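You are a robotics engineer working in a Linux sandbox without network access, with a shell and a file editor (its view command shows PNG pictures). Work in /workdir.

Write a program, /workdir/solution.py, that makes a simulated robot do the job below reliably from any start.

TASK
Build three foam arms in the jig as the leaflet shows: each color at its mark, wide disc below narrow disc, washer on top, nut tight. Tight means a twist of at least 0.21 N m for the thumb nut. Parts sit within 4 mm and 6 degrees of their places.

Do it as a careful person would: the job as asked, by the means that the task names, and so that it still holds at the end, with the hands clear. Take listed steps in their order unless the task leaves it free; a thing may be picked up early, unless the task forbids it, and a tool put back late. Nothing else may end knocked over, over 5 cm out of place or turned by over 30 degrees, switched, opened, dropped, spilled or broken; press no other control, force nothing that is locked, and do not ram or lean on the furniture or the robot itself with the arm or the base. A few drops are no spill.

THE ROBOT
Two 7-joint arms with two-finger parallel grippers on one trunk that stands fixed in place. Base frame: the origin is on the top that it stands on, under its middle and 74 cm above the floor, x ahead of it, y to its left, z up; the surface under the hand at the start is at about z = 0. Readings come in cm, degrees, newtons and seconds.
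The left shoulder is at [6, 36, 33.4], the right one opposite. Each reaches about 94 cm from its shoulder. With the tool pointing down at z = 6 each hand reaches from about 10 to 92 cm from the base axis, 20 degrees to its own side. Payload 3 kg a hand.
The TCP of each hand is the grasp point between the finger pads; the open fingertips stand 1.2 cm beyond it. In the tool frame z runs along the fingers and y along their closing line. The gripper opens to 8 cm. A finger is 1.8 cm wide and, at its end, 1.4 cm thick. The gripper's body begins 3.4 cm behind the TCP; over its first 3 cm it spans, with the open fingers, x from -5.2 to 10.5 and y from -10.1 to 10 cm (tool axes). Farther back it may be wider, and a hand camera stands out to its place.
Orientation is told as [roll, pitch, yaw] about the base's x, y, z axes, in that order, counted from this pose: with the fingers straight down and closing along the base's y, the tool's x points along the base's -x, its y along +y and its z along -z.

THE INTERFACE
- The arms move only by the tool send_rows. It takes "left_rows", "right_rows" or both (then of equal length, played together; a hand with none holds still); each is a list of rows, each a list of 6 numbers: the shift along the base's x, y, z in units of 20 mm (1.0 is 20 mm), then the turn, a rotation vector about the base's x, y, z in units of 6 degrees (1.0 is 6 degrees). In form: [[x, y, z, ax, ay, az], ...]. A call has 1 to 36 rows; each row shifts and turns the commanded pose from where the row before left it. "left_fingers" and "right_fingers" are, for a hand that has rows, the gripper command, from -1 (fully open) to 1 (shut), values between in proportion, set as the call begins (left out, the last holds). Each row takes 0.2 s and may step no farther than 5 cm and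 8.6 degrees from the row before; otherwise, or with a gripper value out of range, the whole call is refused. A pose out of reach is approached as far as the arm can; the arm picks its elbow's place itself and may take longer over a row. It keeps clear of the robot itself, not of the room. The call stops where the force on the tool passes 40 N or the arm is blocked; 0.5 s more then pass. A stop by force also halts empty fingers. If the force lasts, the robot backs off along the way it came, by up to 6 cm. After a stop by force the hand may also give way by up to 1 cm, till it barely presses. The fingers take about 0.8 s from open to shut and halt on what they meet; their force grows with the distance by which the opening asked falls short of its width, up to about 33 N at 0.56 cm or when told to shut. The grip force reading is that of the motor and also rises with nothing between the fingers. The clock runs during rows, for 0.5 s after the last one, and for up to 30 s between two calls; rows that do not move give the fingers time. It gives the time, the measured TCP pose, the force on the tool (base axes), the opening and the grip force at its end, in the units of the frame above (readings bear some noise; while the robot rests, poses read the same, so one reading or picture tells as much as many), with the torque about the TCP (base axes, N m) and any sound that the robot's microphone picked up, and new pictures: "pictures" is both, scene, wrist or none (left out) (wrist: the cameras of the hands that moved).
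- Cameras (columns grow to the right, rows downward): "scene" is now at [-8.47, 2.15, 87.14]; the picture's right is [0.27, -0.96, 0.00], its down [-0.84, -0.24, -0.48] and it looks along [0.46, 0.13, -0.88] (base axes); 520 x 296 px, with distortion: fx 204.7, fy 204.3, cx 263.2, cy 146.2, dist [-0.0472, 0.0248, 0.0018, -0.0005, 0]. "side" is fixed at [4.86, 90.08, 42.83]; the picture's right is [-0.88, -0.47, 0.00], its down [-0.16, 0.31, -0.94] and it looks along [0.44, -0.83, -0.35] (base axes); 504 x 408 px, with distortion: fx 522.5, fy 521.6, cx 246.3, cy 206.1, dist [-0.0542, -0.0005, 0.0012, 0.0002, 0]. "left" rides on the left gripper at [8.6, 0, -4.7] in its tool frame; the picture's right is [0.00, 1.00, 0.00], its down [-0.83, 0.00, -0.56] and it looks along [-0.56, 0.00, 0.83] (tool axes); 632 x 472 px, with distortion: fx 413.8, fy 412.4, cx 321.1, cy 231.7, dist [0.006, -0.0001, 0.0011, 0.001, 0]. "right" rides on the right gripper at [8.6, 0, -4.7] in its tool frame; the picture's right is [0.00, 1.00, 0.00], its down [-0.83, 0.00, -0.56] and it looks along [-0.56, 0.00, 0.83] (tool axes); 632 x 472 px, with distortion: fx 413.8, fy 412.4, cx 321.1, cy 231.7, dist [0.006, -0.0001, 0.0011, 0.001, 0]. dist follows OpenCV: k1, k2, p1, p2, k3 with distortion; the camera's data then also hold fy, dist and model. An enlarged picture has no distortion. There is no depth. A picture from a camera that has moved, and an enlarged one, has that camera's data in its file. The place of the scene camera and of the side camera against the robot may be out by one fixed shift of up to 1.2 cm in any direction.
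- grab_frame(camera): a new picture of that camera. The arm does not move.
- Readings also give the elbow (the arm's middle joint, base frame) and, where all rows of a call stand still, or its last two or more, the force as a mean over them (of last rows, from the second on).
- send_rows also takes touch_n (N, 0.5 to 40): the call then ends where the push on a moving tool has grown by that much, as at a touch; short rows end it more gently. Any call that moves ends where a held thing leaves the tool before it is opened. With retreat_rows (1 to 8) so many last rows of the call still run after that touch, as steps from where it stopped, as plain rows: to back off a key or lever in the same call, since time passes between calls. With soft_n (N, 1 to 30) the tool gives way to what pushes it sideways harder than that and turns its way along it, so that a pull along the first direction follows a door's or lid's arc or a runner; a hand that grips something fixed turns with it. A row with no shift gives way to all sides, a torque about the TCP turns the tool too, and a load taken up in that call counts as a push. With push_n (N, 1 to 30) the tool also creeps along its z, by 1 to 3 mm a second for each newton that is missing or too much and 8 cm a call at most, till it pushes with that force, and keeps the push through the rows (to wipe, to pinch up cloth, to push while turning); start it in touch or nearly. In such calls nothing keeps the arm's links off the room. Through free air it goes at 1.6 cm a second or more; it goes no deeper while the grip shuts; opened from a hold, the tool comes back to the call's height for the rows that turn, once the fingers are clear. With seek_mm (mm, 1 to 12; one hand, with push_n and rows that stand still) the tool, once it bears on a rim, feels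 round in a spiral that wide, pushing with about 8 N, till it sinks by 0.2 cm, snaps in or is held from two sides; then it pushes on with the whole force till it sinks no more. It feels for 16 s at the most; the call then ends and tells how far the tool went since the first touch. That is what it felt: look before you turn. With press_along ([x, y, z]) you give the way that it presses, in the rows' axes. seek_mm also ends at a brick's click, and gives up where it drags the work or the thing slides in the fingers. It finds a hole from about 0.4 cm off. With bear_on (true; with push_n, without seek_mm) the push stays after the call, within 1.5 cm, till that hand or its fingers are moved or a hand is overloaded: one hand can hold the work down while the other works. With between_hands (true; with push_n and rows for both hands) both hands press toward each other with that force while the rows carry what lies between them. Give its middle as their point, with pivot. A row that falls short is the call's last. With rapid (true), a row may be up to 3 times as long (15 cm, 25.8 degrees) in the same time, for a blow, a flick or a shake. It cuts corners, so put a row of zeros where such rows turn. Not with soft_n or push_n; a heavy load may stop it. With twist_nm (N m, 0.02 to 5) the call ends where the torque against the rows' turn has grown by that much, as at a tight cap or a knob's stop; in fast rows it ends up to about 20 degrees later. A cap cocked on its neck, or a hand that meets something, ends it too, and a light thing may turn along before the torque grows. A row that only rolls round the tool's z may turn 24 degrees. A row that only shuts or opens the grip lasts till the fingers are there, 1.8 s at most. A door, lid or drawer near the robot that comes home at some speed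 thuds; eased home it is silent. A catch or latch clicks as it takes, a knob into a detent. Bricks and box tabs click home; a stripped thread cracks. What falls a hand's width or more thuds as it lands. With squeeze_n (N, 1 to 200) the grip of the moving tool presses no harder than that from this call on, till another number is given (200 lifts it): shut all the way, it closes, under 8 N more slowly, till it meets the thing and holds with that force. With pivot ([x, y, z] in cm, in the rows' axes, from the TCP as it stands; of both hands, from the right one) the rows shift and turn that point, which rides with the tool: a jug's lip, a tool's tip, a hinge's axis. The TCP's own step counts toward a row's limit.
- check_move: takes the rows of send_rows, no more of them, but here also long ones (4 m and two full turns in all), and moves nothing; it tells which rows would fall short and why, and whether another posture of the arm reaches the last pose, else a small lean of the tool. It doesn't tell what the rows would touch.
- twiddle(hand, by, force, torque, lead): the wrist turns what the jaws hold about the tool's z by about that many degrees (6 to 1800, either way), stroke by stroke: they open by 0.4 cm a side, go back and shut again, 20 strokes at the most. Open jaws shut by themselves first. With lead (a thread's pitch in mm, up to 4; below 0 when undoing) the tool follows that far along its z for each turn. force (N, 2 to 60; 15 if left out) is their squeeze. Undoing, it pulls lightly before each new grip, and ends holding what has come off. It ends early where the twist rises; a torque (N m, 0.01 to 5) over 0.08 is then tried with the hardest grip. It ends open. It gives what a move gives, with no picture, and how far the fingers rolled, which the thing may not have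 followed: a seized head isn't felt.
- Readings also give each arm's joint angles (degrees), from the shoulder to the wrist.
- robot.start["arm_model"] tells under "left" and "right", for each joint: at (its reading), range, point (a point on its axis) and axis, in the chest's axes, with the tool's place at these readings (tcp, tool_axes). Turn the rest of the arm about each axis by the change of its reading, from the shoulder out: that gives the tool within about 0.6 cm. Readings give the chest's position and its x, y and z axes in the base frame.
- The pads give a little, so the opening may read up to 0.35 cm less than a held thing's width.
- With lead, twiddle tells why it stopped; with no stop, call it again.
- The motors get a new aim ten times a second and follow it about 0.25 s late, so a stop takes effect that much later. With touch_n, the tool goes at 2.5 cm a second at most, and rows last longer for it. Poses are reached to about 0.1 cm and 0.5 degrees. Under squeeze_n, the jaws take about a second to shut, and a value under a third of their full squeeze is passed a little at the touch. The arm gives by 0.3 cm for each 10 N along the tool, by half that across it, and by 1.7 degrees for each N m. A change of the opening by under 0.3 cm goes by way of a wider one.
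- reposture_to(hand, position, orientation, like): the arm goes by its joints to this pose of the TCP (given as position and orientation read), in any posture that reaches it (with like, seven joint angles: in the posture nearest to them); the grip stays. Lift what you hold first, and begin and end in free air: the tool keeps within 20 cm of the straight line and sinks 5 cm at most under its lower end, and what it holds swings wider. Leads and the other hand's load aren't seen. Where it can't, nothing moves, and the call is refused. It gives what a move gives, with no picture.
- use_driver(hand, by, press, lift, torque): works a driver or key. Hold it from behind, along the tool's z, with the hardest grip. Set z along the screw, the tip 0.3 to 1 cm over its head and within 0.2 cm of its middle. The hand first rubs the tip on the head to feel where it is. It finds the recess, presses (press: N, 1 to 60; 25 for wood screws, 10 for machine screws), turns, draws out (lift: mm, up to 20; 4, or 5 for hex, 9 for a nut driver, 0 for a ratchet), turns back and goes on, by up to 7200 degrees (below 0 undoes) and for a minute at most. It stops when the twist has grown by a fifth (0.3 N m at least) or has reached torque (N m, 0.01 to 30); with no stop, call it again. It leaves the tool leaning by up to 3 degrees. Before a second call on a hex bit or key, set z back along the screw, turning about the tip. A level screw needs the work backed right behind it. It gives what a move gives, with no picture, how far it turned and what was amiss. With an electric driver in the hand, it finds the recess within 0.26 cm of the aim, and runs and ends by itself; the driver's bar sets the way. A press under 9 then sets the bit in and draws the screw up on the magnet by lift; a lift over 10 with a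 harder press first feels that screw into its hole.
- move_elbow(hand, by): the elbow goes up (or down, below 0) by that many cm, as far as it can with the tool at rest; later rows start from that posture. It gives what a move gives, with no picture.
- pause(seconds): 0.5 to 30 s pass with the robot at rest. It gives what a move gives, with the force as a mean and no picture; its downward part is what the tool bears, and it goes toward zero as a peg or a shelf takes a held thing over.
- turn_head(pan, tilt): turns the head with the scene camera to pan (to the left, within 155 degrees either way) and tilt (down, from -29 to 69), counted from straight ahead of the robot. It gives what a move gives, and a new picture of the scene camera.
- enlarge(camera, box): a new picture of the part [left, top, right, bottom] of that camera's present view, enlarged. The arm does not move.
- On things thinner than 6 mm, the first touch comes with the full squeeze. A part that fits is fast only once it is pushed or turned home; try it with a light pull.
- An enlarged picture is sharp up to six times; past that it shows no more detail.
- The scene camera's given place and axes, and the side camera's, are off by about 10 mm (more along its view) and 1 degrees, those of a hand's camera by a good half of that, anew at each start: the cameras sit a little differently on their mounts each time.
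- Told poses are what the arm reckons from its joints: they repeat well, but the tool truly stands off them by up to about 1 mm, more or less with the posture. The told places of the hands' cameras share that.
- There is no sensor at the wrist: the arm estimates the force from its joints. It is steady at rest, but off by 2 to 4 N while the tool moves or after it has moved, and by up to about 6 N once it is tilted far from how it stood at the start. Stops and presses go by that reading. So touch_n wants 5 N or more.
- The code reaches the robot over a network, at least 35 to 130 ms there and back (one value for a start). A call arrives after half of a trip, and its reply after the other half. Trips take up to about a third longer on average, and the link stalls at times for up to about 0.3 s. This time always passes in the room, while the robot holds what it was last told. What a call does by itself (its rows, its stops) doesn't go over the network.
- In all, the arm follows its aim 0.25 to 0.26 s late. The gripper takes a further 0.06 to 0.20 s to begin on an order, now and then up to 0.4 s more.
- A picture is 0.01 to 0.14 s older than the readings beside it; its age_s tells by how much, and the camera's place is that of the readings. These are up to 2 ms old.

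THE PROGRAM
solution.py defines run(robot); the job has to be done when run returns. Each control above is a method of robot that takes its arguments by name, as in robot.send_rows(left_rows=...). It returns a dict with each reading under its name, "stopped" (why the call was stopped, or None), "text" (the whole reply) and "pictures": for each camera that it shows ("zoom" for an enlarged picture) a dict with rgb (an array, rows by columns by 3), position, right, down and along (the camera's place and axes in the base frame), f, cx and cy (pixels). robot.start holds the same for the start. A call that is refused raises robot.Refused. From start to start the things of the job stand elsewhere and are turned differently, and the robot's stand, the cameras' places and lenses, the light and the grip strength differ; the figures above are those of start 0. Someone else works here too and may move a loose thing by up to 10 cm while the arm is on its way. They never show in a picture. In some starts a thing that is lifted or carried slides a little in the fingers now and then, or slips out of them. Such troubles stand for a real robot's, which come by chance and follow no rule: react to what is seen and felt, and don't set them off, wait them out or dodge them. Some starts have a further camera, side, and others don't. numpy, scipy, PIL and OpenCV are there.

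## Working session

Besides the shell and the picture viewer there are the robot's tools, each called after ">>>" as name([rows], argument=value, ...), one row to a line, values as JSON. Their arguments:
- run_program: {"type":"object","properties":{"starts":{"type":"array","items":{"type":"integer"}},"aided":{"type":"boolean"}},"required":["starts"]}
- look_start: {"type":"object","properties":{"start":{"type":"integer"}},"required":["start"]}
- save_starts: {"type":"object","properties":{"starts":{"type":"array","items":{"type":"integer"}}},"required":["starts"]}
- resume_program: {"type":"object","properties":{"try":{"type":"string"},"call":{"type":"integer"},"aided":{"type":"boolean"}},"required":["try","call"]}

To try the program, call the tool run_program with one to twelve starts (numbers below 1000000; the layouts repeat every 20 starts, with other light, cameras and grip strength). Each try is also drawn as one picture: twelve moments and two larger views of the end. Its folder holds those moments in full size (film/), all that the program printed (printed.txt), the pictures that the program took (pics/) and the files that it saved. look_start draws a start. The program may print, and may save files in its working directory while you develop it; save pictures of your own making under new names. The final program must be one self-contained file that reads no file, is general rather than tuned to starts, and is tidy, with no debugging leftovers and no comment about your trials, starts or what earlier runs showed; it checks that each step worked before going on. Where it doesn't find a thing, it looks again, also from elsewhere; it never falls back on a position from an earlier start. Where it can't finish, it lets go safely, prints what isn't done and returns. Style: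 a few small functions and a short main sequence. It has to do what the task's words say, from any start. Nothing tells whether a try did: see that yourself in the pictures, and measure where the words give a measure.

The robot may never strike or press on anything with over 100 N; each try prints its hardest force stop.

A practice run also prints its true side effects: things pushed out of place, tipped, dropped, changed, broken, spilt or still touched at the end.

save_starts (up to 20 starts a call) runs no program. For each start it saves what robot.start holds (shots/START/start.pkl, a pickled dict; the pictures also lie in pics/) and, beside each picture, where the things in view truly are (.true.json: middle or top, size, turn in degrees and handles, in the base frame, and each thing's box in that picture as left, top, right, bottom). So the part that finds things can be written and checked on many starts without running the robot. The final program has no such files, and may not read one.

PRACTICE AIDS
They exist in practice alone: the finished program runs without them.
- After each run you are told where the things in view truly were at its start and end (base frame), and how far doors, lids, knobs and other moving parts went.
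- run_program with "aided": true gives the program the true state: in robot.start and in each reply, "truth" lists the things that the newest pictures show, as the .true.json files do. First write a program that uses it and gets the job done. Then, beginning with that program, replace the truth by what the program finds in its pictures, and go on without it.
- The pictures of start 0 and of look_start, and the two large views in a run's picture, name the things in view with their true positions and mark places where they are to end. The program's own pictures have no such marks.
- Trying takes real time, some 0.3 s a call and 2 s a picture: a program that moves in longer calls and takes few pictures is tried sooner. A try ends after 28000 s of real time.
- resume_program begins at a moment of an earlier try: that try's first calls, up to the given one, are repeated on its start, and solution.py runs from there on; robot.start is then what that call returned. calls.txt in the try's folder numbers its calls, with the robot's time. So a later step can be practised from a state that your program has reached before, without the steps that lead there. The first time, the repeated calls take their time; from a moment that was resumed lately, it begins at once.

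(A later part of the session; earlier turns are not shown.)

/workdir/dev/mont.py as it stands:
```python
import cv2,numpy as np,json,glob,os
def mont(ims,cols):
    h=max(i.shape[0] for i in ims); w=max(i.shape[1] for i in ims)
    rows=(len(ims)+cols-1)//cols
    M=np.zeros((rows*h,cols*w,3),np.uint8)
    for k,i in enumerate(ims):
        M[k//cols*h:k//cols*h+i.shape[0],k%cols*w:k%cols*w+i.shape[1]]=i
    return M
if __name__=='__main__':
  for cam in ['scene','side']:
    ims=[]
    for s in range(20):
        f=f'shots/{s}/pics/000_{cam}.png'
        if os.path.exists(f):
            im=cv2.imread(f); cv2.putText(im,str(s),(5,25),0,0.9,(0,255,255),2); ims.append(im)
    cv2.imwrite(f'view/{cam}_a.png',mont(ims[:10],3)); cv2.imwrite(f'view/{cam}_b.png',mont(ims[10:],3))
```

```bash
cd /workdir && cat src/f_task.py
```

```text
# ---------------------------------------------------------------- looking around

def look_from(cell, point, distance, slant, headings, arms):
    """Aims a hand camera at a point from the first heading that will do, and takes a picture."""
    routes = []
    for rank, heading in enumerate(headings):
        axes = pointing_down(cell.jig.yaw + heading, angle(cell.arm.sight, UP) - slant)
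        routes.append(Route(0.7 * rank, axes, [point - axes @ (cell.arm.lens + distance * cell.arm.sight)]))
    route = choose(cell, routes, 8, arms)
    if route is None:
        raise Setback('no arm can look there')
    travel(cell, route.arm, route.joints)
    if cell.reading('grip_width') < 7.8:
        cell.grip(8)
    return cell.look()


def find_jig(cell, arm):
    for x, y in ((37, 5), (37, -12), (37, 22), (47, 5), (30, 5)):
        view = look_from(cell, np.array([x, y, PLATE_TOP]), 41, 6, (0, 20, -20), [arm])
        jig = spot_jig(view)
        if jig:
            return view, jig
    raise Setback('the jig was not found')


def calibrate(cell, arm):
    """Finds how a hand camera sits on its mount and where the jig is, from several sides."""
    view, jig = find_jig(cell, arm)
    cell.jig, arm.mount, _ = fit_jig([view], jig, np.zeros(6), 0.2, (1.2, 0.8, 0.5, 0.3, 0.15))
    arm.cast = view.cast = colour_cast(view, cell.jig)
    marks, views = read_marks(view, cell.jig), [view]
    for headings, slant in (((75, 60, 90, 45, 30), 34), ((0, 15, -15), 20), ((-75, -60, -90, -45, -30), 34)):
        views.append(look_from(cell, cell.jig.point(-1, 0, SOCKET_TOP), 22, slant, headings, [arm]))
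    reaches = (1, 1, 0.7, 0.7, 0.4, 0.4, 0.2, 0.2, 0.1, 0.1, 0.05)
    jig, mount, share = fit_jig(views, cell.jig, np.zeros(6), 0.6, reaches)
    if share < 0.45 or len(marks) < len(COLOURS):
        raise Setback('the jig was not made out clearly')
    cell.jig, cell.marks, arm.jig, arm.mount = jig, marks, jig, mount


def overview(cell, x, y, headings=(0, 15, -15, 30, -30), distance=41):
    return look_from(cell, cell.jig.point(x, y, PLATE_TOP), distance, 6, headings, cell.arms)


def covers(view, part, point):
    """Whether a part lies on, or right beside, the line of sight through a point."""
    way = unit(point - view.eye)
    return np.linalg.norm(np.cross(part.surface() - view.eye, way), axis=1).min() < 0.6 + width_of(part.kind) / 2


def take_stock(cell, view):
    """Brings the list of loose parts up to date for all that a picture shows."""
    def is_free(points):
        on_jig, on_leaflet = ((points - frame.origin) @ frame.axes for frame in (cell.jig, cell.leaflet))
        return ~((on_leaflet[..., 0] > -0.5) & (abs(on_leaflet[..., 1]) < 21.5)
                 | (abs(on_jig[..., 0]) < 2.2) & (abs(on_jig[..., 1]) < 11.5))

    built = [cell.seated(colour, step) for colour in COLOURS for step in cell.stacks[colour]]
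    labels = [cell.jig.point(LABEL_X, y + shift, PLATE_TOP) for y in SOCKETS for shift in (-2, 0, 2)]
    found = []
    for kind, point, way in sightings(view, is_free):
        if any(covers(view, part, point) for part in found + built):
            continue
        if 'disc' in kind and np.linalg.norm(labels - point, axis=1).min() < 1.2:
            continue
        part = identify(cell.enlarge(view, point, 11 if kind == 'spindle' else 4.5), kind, point, way)
        if part and view.shows(view.project(part.surface())).mean() > 0.9:
            found.append(part)
    unseen = [part for part in cell.loose if not view.shows(view.project(part.surface())).all()
              and all(np.linalg.norm(part.centre - new.centre) > 2 for new in found)]
    cell.loose = unseen + found


def survey(cell):
    """Looks over the whole board: the leaflet, the loose parts and the spindles' rack."""
    views = []
    for y in (27, 0, -27):
        views.append(overview(cell, 0, y))
        cell.leaflet = fit_leaflet(views, cell.jig)
        take_stock(cell, views[-1])
    cell.slots = [part for part in cell.loose if part.kind == 'spindle' and part.centre[2] > 3.1]


def find(cell, kind, near):
    """Unless a loose part of a kind is known, seeks one ever farther from a point."""
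    sweep = [(0, y) for y in (-27, 0, 27)]
    wider = [(x, y) for x in (-10, 9) for y in (-42, -14, 14, 42)]
    for spots, headings in ((sweep, (0, 15, -15, 30, -30)), (wider, (0, 45, -45, 90, -90)),
                            (sweep + wider, (70, -70, 120, -120, 180))):
        for x, y in sorted(spots, key=lambda spot: np.linalg.norm(cell.jig.point(*spot, 0) - near)):
            if any(part.kind == kind for part in cell.loose):
                return
            try:
                take_stock(cell, overview(cell, x, y, headings))
            except Setback as setback:
                print(f'Looking elsewhere: {setback}.')
    raise Setback(f'no {kind} was found')


# ---------------------------------------------------------------- picking up

DETOUR = 40


def approach(cost, axes, place):
    """The route to a grasp: from above, and over the last stretch along the fingers."""
    near = place - 6 * axes[:, 2]
    return Route(cost, axes, [np.r_[near[:2], HOVER], near, place])


def spindle_grasps(part):
    """Across the sleeve, with the camera over the thread."""
    level = np.array([part.axis, np.cross(-UP, part.axis), -UP]).T
    level[:, 1] = unit(level[:, 1])
    level[:, 2] = np.cross(level[:, 0], level[:, 1])
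    for roll, lean, depth, back in itertools.product(range(-30, 31, 3), (10, 5), (0.4, 0.7), (0.7, 1.2)):
        axes = level @ turn(X * roll) @ turn(Y * -lean)
        cost = abs(roll) / 8 - lean / 10 + 2 * depth + back
        yield approach(cost, axes, part.centre - back * part.axis - depth * axes[:, 2])


def round_grasps(part):
    """Across the rim, as nearly along the part's axis as there is room for."""
    ideal = {'washer': 1.0, 'nut': 0.75}.get(part.kind, 0.7)
    upright = part.axis * np.copysign(1, part.axis[2])
    frame = turn(UP * np.degrees(np.arctan2(upright[1], upright[0]))) @ turn(Y * part.tilt)
    for yaw, lean in itertools.product(range(0, 360, 15), range(-80, 81, 10)):
        axes = frame @ pointing_down(yaw, lean)
        slant = angle(axes[:, 2], -UP)
        if slant > 55 or abs(axes[2, 1]) > 0.2:
            continue
        for depth, aside in itertools.product({ideal, ideal + 0.15, 1.15}, (0, -0.4, 0.4)):
            cost = abs(lean) / 6 + slant / 25 + 6 * (depth - ideal) + 2 * abs(aside)
            cost += 10 * (part.kind == 'nut' and (lean != 0 or aside != 0 or depth > 1))
            yield approach(cost, axes, part.centre - axes @ [aside, 0, depth])


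def refit(view, part):
    """A loose part measured anew from close by."""
    if part.kind == 'spindle':
        return fit_part(view, part, 0.3 * np.eye(3), part.axes.T * 2, NEAR_SEARCH)
    if part.tilt < 1:
        return fit_part(view, part, LEVEL_SHIFTS / 2, [], (0.5,) + NEAR_SEARCH)
    return fit_part(view, part, 0.25 * np.eye(3), part.axes.T[:2] * 5, (0.5,) + NEAR_SEARCH)


def opening_for(kind):
    return min(width_of(kind) + 1.6, 8)


def in_fingers(part, place, axes):
    """A part in tool axes once the fingers have centred it; a round one's z faces the palm."""
    held = part.into(place, axes)
    held.centre[1] = 0
    return held.moved(0, held.axes[:, 0] * 180) if part.kind != 'spindle' and held.axis[2] > 0 else held


def grasp_options(cell, arm, part, colour, step):
    """An arm's best grasps of a part; one that does not let it place the part costs a detour."""
    grasps = list((spindle_grasps if step == 'spindle' else round_grasps)(part))
    for route in grasps:
        route.cost += cell.random.uniform(0, 0.5)
    while route := choose(cell, grasps, opening_for(part.kind), [arm], but=part):
        onward = plan_placing(cell, arm, in_fingers(part, route.stops[2], route.axes), colour, step)
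        route.cost += (onward.cost if onward else DETOUR) - 3 * part.share
        yield route
        if onward or step != 'spindle':
            return
        grasps = [other for other in grasps if angle(other.axes[:, 1], route.axes[:, 1]) > 5]


def plan_pick(cell, colour, step):
    """The best route to a part for a step, and the part; the spindles still to come count too."""
    options = []
    for part in (part for part in cell.loose if part.kind == step.format(colour)):
        routes = [route for arm in cell.arms for route in grasp_options(cell, arm, part, colour, step)]
        if routes:
            options.append((min(routes, key=lambda route: route.cost), part))
    later = [other for other in cell.marks if other != colour and not cell.stacks[other]]
    for route, part in sorted(options, key=lambda option: option[0].cost) if later else ():
        then = copy.copy(cell)
        then.loose = [other for other in cell.loose if other is not part]
        then.stacks = {**cell.stacks, colour: [step]}
        following, _ = plan_pick(then, later[0], step)
        if following and following.cost < DETOUR / 2:
            break
        route.cost += DETOUR
    return min(options, key=lambda option: option[0].cost, default=(None, None))


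def pick(cell, colour, step):
    """Grasps a part for a step and lifts it."""
    kind = step.format(colour)
    opening = opening_for(kind)
    find(cell, kind, cell.pose()[0])
    route, part = plan_pick(cell, colour, step)
    if route is None:
        cell.loose = [part for part in cell.loose if part.kind != kind]
        raise Setback(f'there is no room to grasp a {kind}')
    travel(cell, route.arm, route.joints)
    cell.loose.remove(part)
    cell.go(route.stops[1], route.axes, opening=8)
    view = cell.look()
    seen = refit(view, part)
    if seen.share < 0.5 or np.linalg.norm(seen.centre - part.centre) > 0.9 or not has_colour(view, seen):
        raise Setback(f'the {kind} is no longer where it was')
    change = swing(part.axis, seen.axis)
    place, axes = seen.centre + change @ (route.stops[2] - part.centre), change @ route.axes
    cell.go(place - 4 * axes[:, 2], axes, opening=opening)
    cell.go(place, axes, step=1, touch_n=12)
    cell.grip(0)
    if abs(cell.reading('grip_width') - width_of(kind) + 0.1) > 0.3:
        cell.grip(opening)
        raise Setback(f'the fingers did not close on the {kind}')
    cell.held = in_fingers(seen, *cell.pose())
    cell.move(place + 2 * UP, axes, step=1.5)
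    if angle(axes[:, 2], -UP) > 12:
        cell.move(place + 2 * UP - 6 * axes[:, 2], axes)
    rise(cell)
    measure_held(cell, cell.look())


def measure_held(cell, view):
    """Updates how the part lies in the fingers; it can slide and pivot between the pads."""
    place, axes = cell.pose()
    part, (x, y, z) = cell.held.out_of(place, axes), axes.T

    def fitted(guess, freedom):
        return fit_part(view, guess, [freedom * 0.15 * x, 0.05 * y, freedom * 0.15 * z],
                        [freedom * 2 * y, 0.5 * x, 0.5 * z], NEAR_SEARCH[2 - freedom:])

    best = fitted(part, 1)
    if best.share < 0.8:
        slid = best_of([fitted(part.moved(-drop * UP, pivot * y), 2)
                        for drop in (0, 0.4, 0.8) for pivot in (-30, -15, 0, 15, 30)])
        best = slid if slid.share > best.share + 0.12 else best
    if best.share > 0.45:
        cell.held = best.into(place, axes)


# ---------------------------------------------------------------- putting in place

def holding_at(held, centre, axes):
    """The tool pose that brings a held part to a pose."""
    tool = axes @ held.axes.T
    return centre - tool @ held.centre, tool


def ways_into_socket(held, seat):
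    for yaw, height in itertools.product(range(0, 360, 90), (HOVER + 5, HOVER - 4)):
        place, axes = holding_at(held, seat.centre, turn(UP * yaw) @ seat.axes)
        yield Route(height < HOVER, axes, [np.r_[place[:2], height], place, place - 5 * axes[:, 2]])


def ways_onto_spindle(held, seat):
    """Down to where a part is let go: as near its seat as there is room for the hand."""
    lowest = TIP_TOP + 0.1 if seat.kind == 'nut' else seat.centre[2] + 0.15
    highest = TIP_TOP + ROUND[seat.kind][1] / 2 - 0.5
    for yaw, height in itertools.product(range(0, 360, 15), np.arange(lowest, highest, 0.4)):
        place, axes = holding_at(held, np.r_[seat.centre[:2], height], turn(UP * yaw))
        yield Route(height - lowest, axes, [np.r_[place[:2], HOVER], place])


def plan_placing(cell, arm, held, colour, step):
    """The route on which an arm can put a part in its place with a given grasp, or None."""
    seat, opening, askew = cell.seated(colour, step), opening_for(held.kind), angle(held.axis, -UP)
    if step == 'spindle':
        return choose(cell, ways_into_socket(held, seat), opening, [arm])
    if step == 'nut' and (askew > 5 or abs(held.centre[0]) > 0.25 or held.centre[2] > 1.1):
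        return None
    return choose(cell, ways_onto_spindle(held, seat), opening, [arm], colour, wound=step == 'nut')


def carry_over(cell, colour, step):
    """Takes the held part over its place, measuring it again there; gives the route on from there."""
    for _ in range(3):
        route, planned = plan_placing(cell, cell.arm, cell.held, colour, step), cell.held
        if route is None:
            break
        travel(cell, cell.arm, route.joints)
        measure_held(cell, cell.look())
        if angle(planned.axis, cell.held.axis) < 3 and np.linalg.norm(planned.centre - cell.held.centre) < 0.3:
            return planned.out_of(route.stops[1], route.axes)
    lay_down(cell)
    raise Setback(f'the {planned.kind} lay badly in the fingers')


def let_go(cell):
    opening, cell.held = opening_for(cell.held.kind), None
    cell.grip(opening)


def ways_into_rack(cell):
    """To the free slots of the spindles' rack, the farthest from the robot preferred."""
    for slot, roll in itertools.product(cell.slots, range(0, 360, 90)):
        if all(np.linalg.norm(part.centre - slot.centre) > 3 for part in cell.loose):
            place, axes = holding_at(cell.held, slot.centre + 0.1 * UP, slot.axes @ turn(UP * roll))
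            yield Route(-slot.centre[0] / 2, axes, [np.r_[place[:2], HOVER], place])


def ways_onto_board(cell):
    """To free spots of the board, with the held part as flat as the hand allows."""
    spots = np.array([cell.jig.point(x, y, 2) for x in range(-14, 15, 2) for y in range(-31, 32, 2)])
    room = gaps(cell.obstacles(cell.arm) + floors(cell.jig)[2:], spots[:, None], np.zeros(1))
    merit = room - 0.06 * np.linalg.norm(spots - cell.jig.point(4, 0, 2), axis=1)
    for spot, yaw, lean in itertools.product(np.argsort(-merit)[:24:3], range(0, 360, 30), (0, 15, 30)):
        axis = pointing_down(yaw) @ cell.held.axis
        flat = unit(axis * [1, 1, 0]) if cell.held.kind == 'spindle' else UP
        axes = turn(unit(np.cross(axis, flat)) * max(angle(axis, flat) - lean, 0)) @ pointing_down(yaw)
        part = cell.held.out_of(np.zeros(3), axes)
        for spare in (0.15, 0.5, 1.0):
            place = np.r_[(spots[spot] - part.centre)[:2], BOARD_TOP + spare - part.bottom()]
            yield Route(lean / 8 + 2 * spare - merit[spot], axes, [np.r_[place[:2], HOVER], place])


def lay_down(cell):
    """Puts the held part down where it can be grasped better."""
    kind = cell.held.kind
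    route = ((kind == 'spindle' and choose(cell, ways_into_rack(cell), opening_for(kind), [cell.arm]))
             or choose(cell, ways_onto_board(cell), opening_for(kind), [cell.arm]))
    if not route:
        raise Setback(f'there is no room to put the {kind} down')
    travel(cell, cell.arm, route.joints)
    cell.go(route.stops[1] + 2 * UP, route.axes)
    cell.move(route.stops[1], route.axes, step=0.5, touch_n=8)
    let_go(cell)
    rise(cell)


def press(cell, force, rows=6, **options):
    cell.rows([STILL] * rows, push_n=force, press_along=[0, 0, -1], **options)


def held_height(cell):
    return cell.held.out_of(*cell.pose()).centre[2]


def line_up(cell, centre, axes):
    """Brings the held part to a pose exactly."""
    for _ in range(2):
        cell.go(*holding_at(cell.held, centre, axes))


def plug_in(cell, colour):
    """Stands the held spindle in its socket."""
    seat = carry_over(cell, colour, 'spindle')
    mouth = seat.centre + UP * (SOCKET_TOP - PLATE_TOP)
    cell.go(*holding_at(cell.held, mouth + 2.5 * UP, seat.axes))
    measure_held(cell, cell.look())
    line_up(cell, mouth + 0.3 * UP, seat.axes)
    sought = False
    for _ in range(6):
        before = held_height(cell)
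        press(cell, 14)
        if before - held_height(cell) < 0.1:
            if held_height(cell) < mouth[2] - 0.7 or sought:
                break
            press(cell, 12, 3, seek_mm=5)
            sought = True
        if held_height(cell) < seat.centre[2] + 0.12:
            break
    if held_height(cell) > seat.centre[2] + 0.35:
        raise Setback('the spindle did not go home')
    let_go(cell)
    place, axes = cell.pose()
    cell.go(place - 5 * axes[:, 2], axes)
    cell.grip(8)


def sight_stack(cell, view, colour, step):
    """The part of a step as seen on its spindle, taken to be at its proper height."""
    part = cell.seated(colour, step)
    if cell.held:
        view.hide(cell.held.out_of(*cell.pose()).surface())
    return fit_part(view, part, LEVEL_SHIFTS / 2, [], NEAR_SEARCH)


def tip_of(cell, view, colour):
    """Where the spindle's tip is, from the top part of its stack and the socket under it."""
    step = cell.stacks[colour][-1]
    top, seat = sight_stack(cell, view, colour, step), cell.seated(colour, step)
    lean = (top.centre - seat.centre) * (top.share > 0.45)
    return np.r_[(seat.centre + lean * (1.3 if 'wide' in step or step == 'spindle' else 1))[:2], TIP_TOP]


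def slide_on(cell, colour, step):
    """Puts the held disc, washer or nut over the tip and lowers it."""
    goal = carry_over(cell, colour, step)
    tip, half = tip_of(cell, cell.look(), colour), ROUND[goal.kind][1] / 2
    line_up(cell, tip + UP * (half + 0.35), goal.axes)
    for last_try in (False, True):
        if step == 'nut':
            press(cell, 5, 5)
        else:
            cell.move(*holding_at(cell.held, np.r_[tip[:2], goal.centre[2]], goal.axes), step=0.4, touch_n=7)
        if held_height(cell) < (TIP_TOP + half - 0.35 if step == 'nut' else goal.centre[2] + 0.35):
            return
        if not last_try:
            press(cell, 6, 3, seek_mm=3)
            tip = cell.held.out_of(*cell.pose()).centre
    raise Setback(f'the {goal.kind} did not go onto the spindle')


STROKES, STROKE_ROWS, ROW_ROLL = 7, 12, 23.9
LIGHT_GRIP, TIGHT = 10, 0.33


def roll(cell, share, **options):
    """Rolls the hand by a share of a stroke; a positive one tightens."""
    cell.rows([np.r_[0, 0, 0, cell.pose()[1][:, 2] * share * ROW_ROLL / 6]] * STROKE_ROWS, **options)


def take_nut(cell, place, axes, squeeze):
    """Closes the upright hand on the nut on its spindle."""
    cell.go(place, swing(axes[:, 2], -UP) @ axes)
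    cell.grip(0, squeeze)
    if abs(cell.reading('grip_width') - width_of('nut')) > 0.35:
        raise Setback('the nut is not on the spindle')


def tighten(cell):
    """Runs the nut down with a light grip that slips at the seat, then twists it tight."""
    centre, axes = cell.held.out_of(*cell.pose()).centre, cell.pose()[1]
    let_go(cell)
    for stroke in range(STROKES):
        centre[2] = max(TIP_TOP + 0.1 - stroke * THREAD_LEAD * STROKE_ROWS * ROW_ROLL / 360, STEPS['nut'])
        take_nut(cell, centre + 0.85 * UP, axes, LIGHT_GRIP)
        roll(cell, 1, **({} if stroke else {'push_n': 4}))
        cell.grip(opening_for('nut'))
        roll(cell, -1 if stroke < STROKES - 1 else -0.5)
    for _ in range(8):
        take_nut(cell, np.r_[centre[:2], STEPS['nut'] + 0.85], cell.pose()[1], 200)
        cell.call('twiddle', hand=cell.arm.name, by=150, force=33, torque=TIGHT, lead=10 * THREAD_LEAD)
        if 'rose to the torque' in cell.now['text']:
            return
    raise Setback('the nut did not come tight')


def sits_right(cell, view, colour, step):
    """Whether a picture shows the part of a step on its spindle at its height."""
    part, seat = sight_stack(cell, view, colour, step), cell.seated(colour, step)
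    if step == 'nut':
        seat.centre[:2] = sight_stack(cell, view, colour, 'narrow {} disc').centre[:2]
    return part.share > 0.5 and np.linalg.norm(part.centre - seat.centre) < (0.3 if step == 'nut' else 0.5)


def confirm(cell, colour, step):
    """Checks a placed part from where the hand is and, in doubt, from other sides."""
    if sits_right(cell, cell.look(), colour, step):
        return
    rise(cell)
    for headings in ((0, 30, -30), (60, -60, 90, -90), (180, 150, -150)):
        view = look_from(cell, cell.seated(colour, step).centre, 22, 30, headings, [cell.arm])
        if sits_right(cell, view, colour, step):
            return
    raise Setback(f'the {step.format(colour)} does not sit on its spindle')


def put_on(cell, colour, step):
    """Brings one part to its place and checks it there."""
    if cell.held is None:
        pick(cell, colour, step)
    if step == 'spindle':
        plug_in(cell, colour)
    else:
        slide_on(cell, colour, step)
        if step == 'nut':
            tighten(cell)
        else:
            let_go(cell)
        cell.go(np.r_[cell.pose()[0][:2], HOVER], cell.pose()[1])
    confirm(cell, colour, step)
    cell.stacks[colour].append(step)
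    rise(cell)


# ---------------------------------------------------------------- the job

def insist(cell, action, *arguments, tries=8):
    """Does a step, and after a setback lifts the hand and tries again."""
    for left in range(tries, 0, -1):
        try:
            return action(cell, *arguments)
        except Setback as setback:
            print(f'At {cell.now["clock"]:.0f} s: {setback}.')
            if left == 1:
                raise
        with contextlib.suppress(Setback):
            rise(cell)
            if cell.held is None:
                cell.grip(8)


def clear_hands(cell):
    """Puts down what is still held and parks the working arm."""
    if cell.held:
        lay_down(cell)
    rise(cell)
    travel(cell, cell.arm, PARKED)


def run(robot):
    cell = Cell(robot)
    try:
        insist(cell, travel, cell.arms[1], PARKED)
        for arm in cell.arms:
            insist(cell, calibrate, arm, tries=3)
        insist(cell, survey, tries=3)
        for step in STEPS:
            for colour in cell.marks:
                insist(cell, put_on, colour, step)
    except Setback:
        print('Not done:', ', '.join(f'{step.format(colour)} of the {colour} arm' for step in STEPS
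                                     for colour in COLOURS if step not in cell.stacks[colour]))
    with contextlib.suppress(Setback):
        insist(cell, clear_hands, tries=3)
```

```bash
cd /workdir && cat dev/hook.py dev/w.py dev/build.sh dev/mock.py; ls runs | tail -8
```

```text
# ================= dev hook
import pickle as _pk, time as _tm, traceback as _tb
np.set_printoptions(precision=2, suppress=True, linewidth=220)
_log = open('log.txt', 'w', buffering=1)
_G = {'n': 0, 'truth': [], 'cell': None, 'calls': 0, 'pic': 0}
def L(*a): print('%6.1f' % (_G['cell'].now['clock'] if _G['cell'] else 0), *a, file=_log)
def _kind(n): return 'spindle' if 'spindle' in n else n.replace('foam ', '').replace('thick ', '').replace('thumb ', '')
def _err(p):
    T = [t for t in _G['truth'] if _kind(t['name']) == p.kind]
    if not T: return ''
    t = min(T, key=lambda t: np.linalg.norm(p.centre - t['centre']))
    return 'ERR %s truetilt %s' % (p.centre - t['centre'], t['tilt'])
def P(p): return 'None' if p is None else '%s %s tilt %.1f sh %.2f %s' % (p.kind, p.centre, p.tilt, p.share, _err(p))
class _R:
    def __init__(s, r): s.r = r; s.start = r.start; s.Refused = r.Refused
    def __getattr__(s, name):
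        def f(**k):
            _G['calls'] += 1
            o = getattr(s.r, name)(**k)
            if o.get('truth'): _G['truth'] = o['truth']
            if name not in ('grab_frame', 'enlarge'):
                c = _G['cell']; h = c.arm.name
                extra = [l for l in o['text'].split('\n') if not l.startswith(('left_', 'right_', 'clock', 'chest', 'head pan')) and 'joints allow' not in l]
                opt = {a: (round(b, 2) if isinstance(b, float) else b) for a, b in k.items() if a.split('_')[-1] not in ('rows', 'position', 'orientation', 'like', 'hand', 'along')}
                print('%6.1f    #%d' % (o['clock'], _G['calls']), name[:6], h[0], len(k.get(h + '_rows', [])), opt, o[h + '_position'], 'q', np.round(o[h + '_joint angles']).astype(int), 'F', o[h + '_contact_force'], 'Mz', o[h + '_moment'][2], 'w', o[h + '_grip_width'], *extra, file=_log)
                if 'like' in k and abs(np.array(k['like']) - o[h + '_joint angles']).max() > 5: L('!! posture differs', np.round(k['like']))
            return o
        return f
_view_of = Cell.view_of
def _vo(self, picture):
    v = _view_of(self, picture); _G['pic'] += 1; v.n = _G['pic']
    _pk.dump(dict(pic={**picture, 'rgb': cv2.imencode('.png', picture['rgb'])[1]}, mount=self.arm.mount, cast=self.arm.cast, pose=self.pose(), width=self.reading('grip_width'), hand=self.arm.name, held=self.held and vars(self.held), jig=vars(self.arm.jig or self.jig), truth=_G['truth'], call=_G['calls']), open('v%03d.pkl' % v.n, 'wb'))
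    return v
Cell.view_of = _vo
_fits = []
def _wrap(name, show):
    f = globals()[name]
    def g(*a, **k):
        t = _tm.process_time(); o = f(*a, **k); L(name, show(o, *a), 'cpu %.1f' % (_tm.process_time() - t)); return o
    globals()[name] = g
def _rec(tag, view, *parts):
    _fits.append((tag, view.n, [p and vars(p) for p in parts])); _pk.dump(_fits, open('fits.pkl', 'wb')); return 'v%d' % view.n
_wrap('identify', lambda o, v, kind, point, *a: '%s %s %s -> %s' % (_rec('identify', v, o), kind, point, P(o)))
_wrap('refit', lambda o, v, p: '%s %s moved %s' % (_rec('refit', v, o, p), P(o), o.centre - p.centre))
_wrap('sight_stack', lambda o, c, v, col, step: '%s %s off %s' % (_rec('stack', v, o), P(o), o.centre - c.seated(col, step).centre))
_wrap('measure_held', lambda o, c, v: '%s %s intool %s %s' % (_rec('held', v, c.held.out_of(*c.pose())), P(c.held.out_of(*c.pose())), c.held.centre, c.held.axis))
_wrap('calibrate', lambda o, c, arm: '%s %s %.2f mount %s cast %s %s' % (arm.name, arm.jig.origin, arm.jig.yaw, arm.mount, arm.cast, c.marks))
_wrap('survey', lambda o, c: '%s %s' % (c.leaflet, sorted(p.kind for p in c.loose)))
_put_on = put_on
def put_on(cell, colour, step):
    L('=====', colour, step, 'call', _G['calls'])
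    state = {k: v for k, v in vars(cell).items() if k not in ('robot', 'now')}
    try: _pk.dump(_plain(state), open('state%04d.pkl' % _G['calls'], 'wb'))
    except Exception as e: L('no state', e)
    return _put_on(cell, colour, step)
def _plain(x):
    if isinstance(x, (Part, Frame, Arm)): return (type(x).__name__, _plain(vars(x)))
    if isinstance(x, dict): return {k: _plain(v) for k, v in x.items()}
    if isinstance(x, list): return [_plain(v) for v in x]
    return x
_init = Cell.__init__
def _ci(self, robot): _init(self, robot); _G['cell'] = self
Cell.__init__ = _ci
_print = print
def print(*a, **k):
    if 'file' not in k: _print('!!!', *a, file=_log)
    _print(*a, **k)
_run = run
def run(robot):
    try: _run(_R(robot))
    except Exception: print(_tb.format_exc())
    L('END cpu %.0f calls %d' % (_tm.process_time(), _G['calls']))
"""offline helpers for hook-saved views"""
import glob,pickle,time,sys,os
import numpy as np,cv2
exec(''.join(open(f).read() for f in sorted(glob.glob('/workdir/src/[a-f]_*.py'))))
from mont import mont
np.set_printoptions(precision=2,suppress=True,linewidth=220)
def kind_of(n): return 'spindle' if 'spindle' in n else n.replace('foam ','').replace('thick ','').replace('thumb ','')
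class Fake:
    def __init__(s,d): s.d=d; s.arm=s; s.mount=d['mount']; s.cast=d['cast']; s.held=d['held'] and Part(**d['held'])
    def pose(s): return s.d['pose']
    def reading(s,n): return s.d['width']
def load(run,n):
    d=pickle.load(open(f'/workdir/runs/{run}/v{n:03d}.pkl','rb'))
    pic={**d['pic'],'rgb':cv2.imdecode(d['pic']['rgb'],1)}
    v=Cell.view_of(Fake(d),pic); v.d=d; v.truth=d['truth']; v.jig=Frame(**d['jig']); return v
def fits(run,tag=None):
    return [(t,n,[p and Part(**p) for p in ps]) for t,n,ps in pickle.load(open(f'/workdir/runs/{run}/fits.pkl','rb')) if tag in(None,t)]
def true_near(v,kind,c):
    T=[t for t in v.truth if kind_of(t['name'])==kind]
    return min(T,key=lambda t:np.linalg.norm(c-t['centre'])) if T else None
def draw(view,parts,k=1,gain=1.3,label=None):
    im=cv2.resize(np.uint8(np.clip(view.rgb[...,::-1]*gain,0,255)),None,fx=k,fy=k,interpolation=cv2.INTER_CUBIC if k>1 else cv2.INTER_AREA)
    for p in parts:
        if p is None: continue
        P,_,f=outline_of(p,view)
        for q in (view.project(P[f>0])+.5)*k-.5: cv2.circle(im,tuple(int(a) for a in np.round(q)),0 if k<2 else 1,(0,255,255),-1)
    if label: cv2.putText(im,label,(4,16),0,.5,(0,0,255),2)
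    return im
def crop(view,parts,c,r,size=300,**kw):
    px=view.project(np.array(c,float)); h=r*view.scale(np.array(c,float)); k=size/2/h; lab=kw.pop('label',None)
    im=draw(view,parts,k,**kw); M=np.float32([[1,0,size/2-(px[0]+.5)*k],[0,1,size/2-(px[1]+.5)*k]])
    im=cv2.warpAffine(im,M,(size,size))
    if lab: cv2.putText(im,lab,(4,16),0,.5,(0,0,255),2)
    return im
#!/bin/bash
# build.sh [hook files] : solution.py = src/* (+ dev hooks)
cd /workdir; cat src/[a-f]_*.py "$@" > solution.py
"""kinematic mock + truth vision, to debug planner and logic"""
import sys,glob,json,pickle,time,copy,os
import numpy as np
os.chdir('/workdir')
exec(''.join(open(f).read() for f in sorted(glob.glob('/workdir/src/[a-f]_*.py'))))
np.set_printoptions(precision=1,suppress=True,linewidth=220)
def kind_of(n): return 'spindle' if 'spindle' in n else n.replace('foam ','').replace('thick ','').replace('thumb ','')
def truth(s):
    seen={}
    for f in glob.glob(f'shots/{s}/pics/*.true.json'):
        for t in json.load(open(f))['things']: seen[(t['name'],tuple(t['centre']))]=t
    T=list(seen.values()); sp=[t for t in T if 'spindle' in t['name']]
    jx=max(t['centre'][0] for t in sp)-2; jy=sp[0]['centre'][1]-25
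    parts=[]
    for t in T:
        c=np.array(t['centre'],float)
        if 'leaflet' in t['name']: leaf=Frame(np.array([c[0]-9.6,c[1],0]),0); continue
        k=kind_of(t['name'])
        if k=='spindle': ax=lying_axes(-Y)
        else:
            d=c[:2]-[jx,jy]; e=abs(d)-[17,35]; out=np.zeros(3); i=np.argmin(abs(e)); out[i]=np.sign(d[i])
            ax=turn(np.cross(UP,out)*t['tilt'])
        parts.append(Part(k,c,ax,1.0))
    return Frame(np.array([jx+1,jy,0.]),0),leaf,parts
class Mock:
    class Refused(Exception): pass
    def __init__(s,n,verbose=False):
        s.start=pickle.load(open(f'shots/{n}/start.pkl','rb')); s.jig,s.leaf,s.parts=truth(n)
        s.arms={h:Arm(s.start,h) for h in('left','right')}
        s.q={h:s.arms[h].rest.copy() for h in s.arms}; s.w={h:8. for h in s.arms}; s.held={h:None for h in s.arms}
        s.t=0; s.verbose=verbose; s.cpu=time.process_time(); s.cpus=[]; s.log=[]; s.calls=0
    def pose(s,h):
        p,R=s.arms[h].chain(s.q[h][None])[:2]; return p[0],R[0]
    def enter(s):
        d=time.process_time()-s.cpu; s.t+=d+.1; s.cpus.append(d); s.calls+=1
    def reply(s,text=''):
        r={'stopped':None,'text':text,'clock':s.t,'pictures':{}}
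        for h in s.arms:
            p,R=s.pose(h); r[h+'_position']=p.tolist(); r[h+'_orientation']=Rotation.from_matrix(R@TOOL_DOWN).as_euler('xyz',degrees=True).tolist()
            r[h+'_grip_width']=s.w[h]; r[h+'_joint angles']=s.q[h].tolist(); r[h+'_contact_force']=[0,0,0]; r[h+'_moment']=[0,0,0]
            if s.held[h]:
                part,rel=s.held[h]; n=rel.out_of(p,R); part.centre,part.axes=n.centre,n.axes
        s.cpu=time.process_time(); return r
    def reposture_to(s,hand,position,orientation,like):
        s.enter(); d=abs(s.q[hand]-like).max(); s.t+=1.2+d/45; s.q[hand]=np.array(like)
        if s.verbose: print(f'{s.t:6.1f} repost',hand,np.array(position),np.array(like).round())
        return s.reply()
    def step_to(s,h,p,R):
        q,ok=s.arms[h].solve(p[None],R[None],s.q[h][None],12); s.q[h]=q[0]
        if not ok[0]: print('   !! row not reached',h,p,q[0])
    def send_rows(s,**k):
        s.enter(); h='left' if 'left_rows' in k else 'right'; rows=np.array(k[h+'_rows']); assert 1<=len(rows)<=36
        p,R=s.pose(h)
        if h+'_fingers' in k:
            w=(1-k[h+'_fingers'])*4; assert -1<=k[h+'_fingers']<=1; s.t+=.6
            if w>s.w[h]+.05 and s.held[h]:
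                part=s.held[h][0]; s.held[h]=None
                if np.linalg.norm((part.centre-s.jig.origin)[0])<1 and part.centre[2]>9:
                    st=[x for x in STEPS if x.split(' {} ')[0]==part.kind.split()[0]][0]
                    if s.verbose or part.tilt>2: print('   released',part.kind,part.centre,'tilt %.0f'%part.tilt)
                    part.centre=np.r_[part.centre[:2],STEPS[st]]; part.axes=np.eye(3)
                else:
                    print('   laid down',part.kind,part.centre,'tilt %.0f'%part.tilt)
                    if part.kind!='spindle': part.axes=np.eye(3); part.centre[2]=1.2+ROUND[part.kind][1]/2
            if w<.5:
                near=min(s.parts,key=lambda x:np.linalg.norm(x.centre-p))
                if np.linalg.norm(near.centre-p)<1.7: s.held[h]=near,near.into(p,R); w=width_of(near.kind)-.07
            s.w[h]=w
        for r in rows:
            roll_only=np.linalg.norm(r[:3])<1e-6 and np.linalg.norm(np.cross(unit(r[3:]),R[:,2]))<.02
            assert np.linalg.norm(r[:3])*2<=5 and np.linalg.norm(r[3:])*6<=(24 if roll_only else 8.6),r
            p=p+r[:3]*2; R=turn(r[3:]*6)@R
            if abs(r).max()>0: s.step_to(h,p,R)
        if 'push_n' in k and s.held[h]:
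            part=s.held[h][0]; floor=10 if part.kind=='spindle' else 18.1
            s.step_to(h,p-UP*np.clip(part.centre[2]-floor,0,1.3),R)
        s.t+=.2*len(rows)+.5
        if s.verbose>1: print(f'{s.t:6.1f} rows',h,len(rows),p,s.q[h].round(),{a:b for a,b in k.items() if 'rows' not in a})
        return s.reply()
    def twiddle(s,hand,**k):
        s.enter(); s.t+=12; s.w[hand]=3.6
        if s.held[hand]: s.held[hand][0].centre[2]=17.4
        s.held[hand]=None; return s.reply('stopped: the twist at the wrist rose to the torque asked for')
    def picture(s,h):
        p,R=s.pose(h); c=s.start['pictures'][h]; p0,R0=pose_in(s.start,h); M=R@R0.T
        return {**c,'position':p+M@(c['position']-p0),**{k:M@c[k] for k in('right','down','along')}}
    def grab_frame(s,camera): s.enter(); s.cpu=time.process_time(); return {'pictures':{camera:s.picture(camera)}}
    def enlarge(s,camera,box): s.enter(); s.cpu=time.process_time(); return {'pictures':{'zoom':s.picture(camera)}}
def patch(m):
    g=globals()
    g['spot_jig']=lambda v:m.jig
    g['fit_jig']=lambda *a:(m.jig,np.zeros(6),1)
    g['colour_cast']=lambda *a:np.zeros(2)
    g['read_marks']=lambda *a:dict(green=9.,blue=0.,pink=-9.)
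    g['fit_leaflet']=lambda *a:m.leaf
    g['has_colour']=lambda *a:True
    def near(kind,c):
        p=min((p for p in m.parts if p.kind==kind),key=lambda p:np.linalg.norm(p.centre-c)); return copy.deepcopy(p)
    def fit_part(view,part,*a):
        p=near(part.kind,part.centre)
        if np.linalg.norm(p.centre-part.centre)>1.5: return Part(part.kind,part.centre,part.axes,0.1)
        return Part(p.kind,p.centre,swing(part.axis,p.axis*np.sign(p.axis@part.axis))@part.axes,1.)
    g['fit_part']=fit_part
    g['sightings']=lambda view,free,*a:[(p.kind,p.centre,None) for p in m.parts if p.centre[2]<6 and view.shows(view.project(p.centre))]
    g['identify']=lambda view,kind,point,*a:near(kind,point)
if __name__=='__main__':
    verbose=int(os.environ.get('V',0))
    for n in map(int,sys.argv[1:]):
        m=Mock(n,verbose); patch(m); print('== start',n,m.jig.origin,len(m.parts))
        if len(m.parts)<15: print('   (only',len(m.parts),'parts known)')
        run(m); c=np.array(m.cpus); print('   time %.0f calls %d cpu %.0f max %.1f'%(m.t,m.calls,c.sum(),c.max()))
014_start3
014_start5
014_start6
014_start8
015_start0
015_start10
015_start17
015_start8
```

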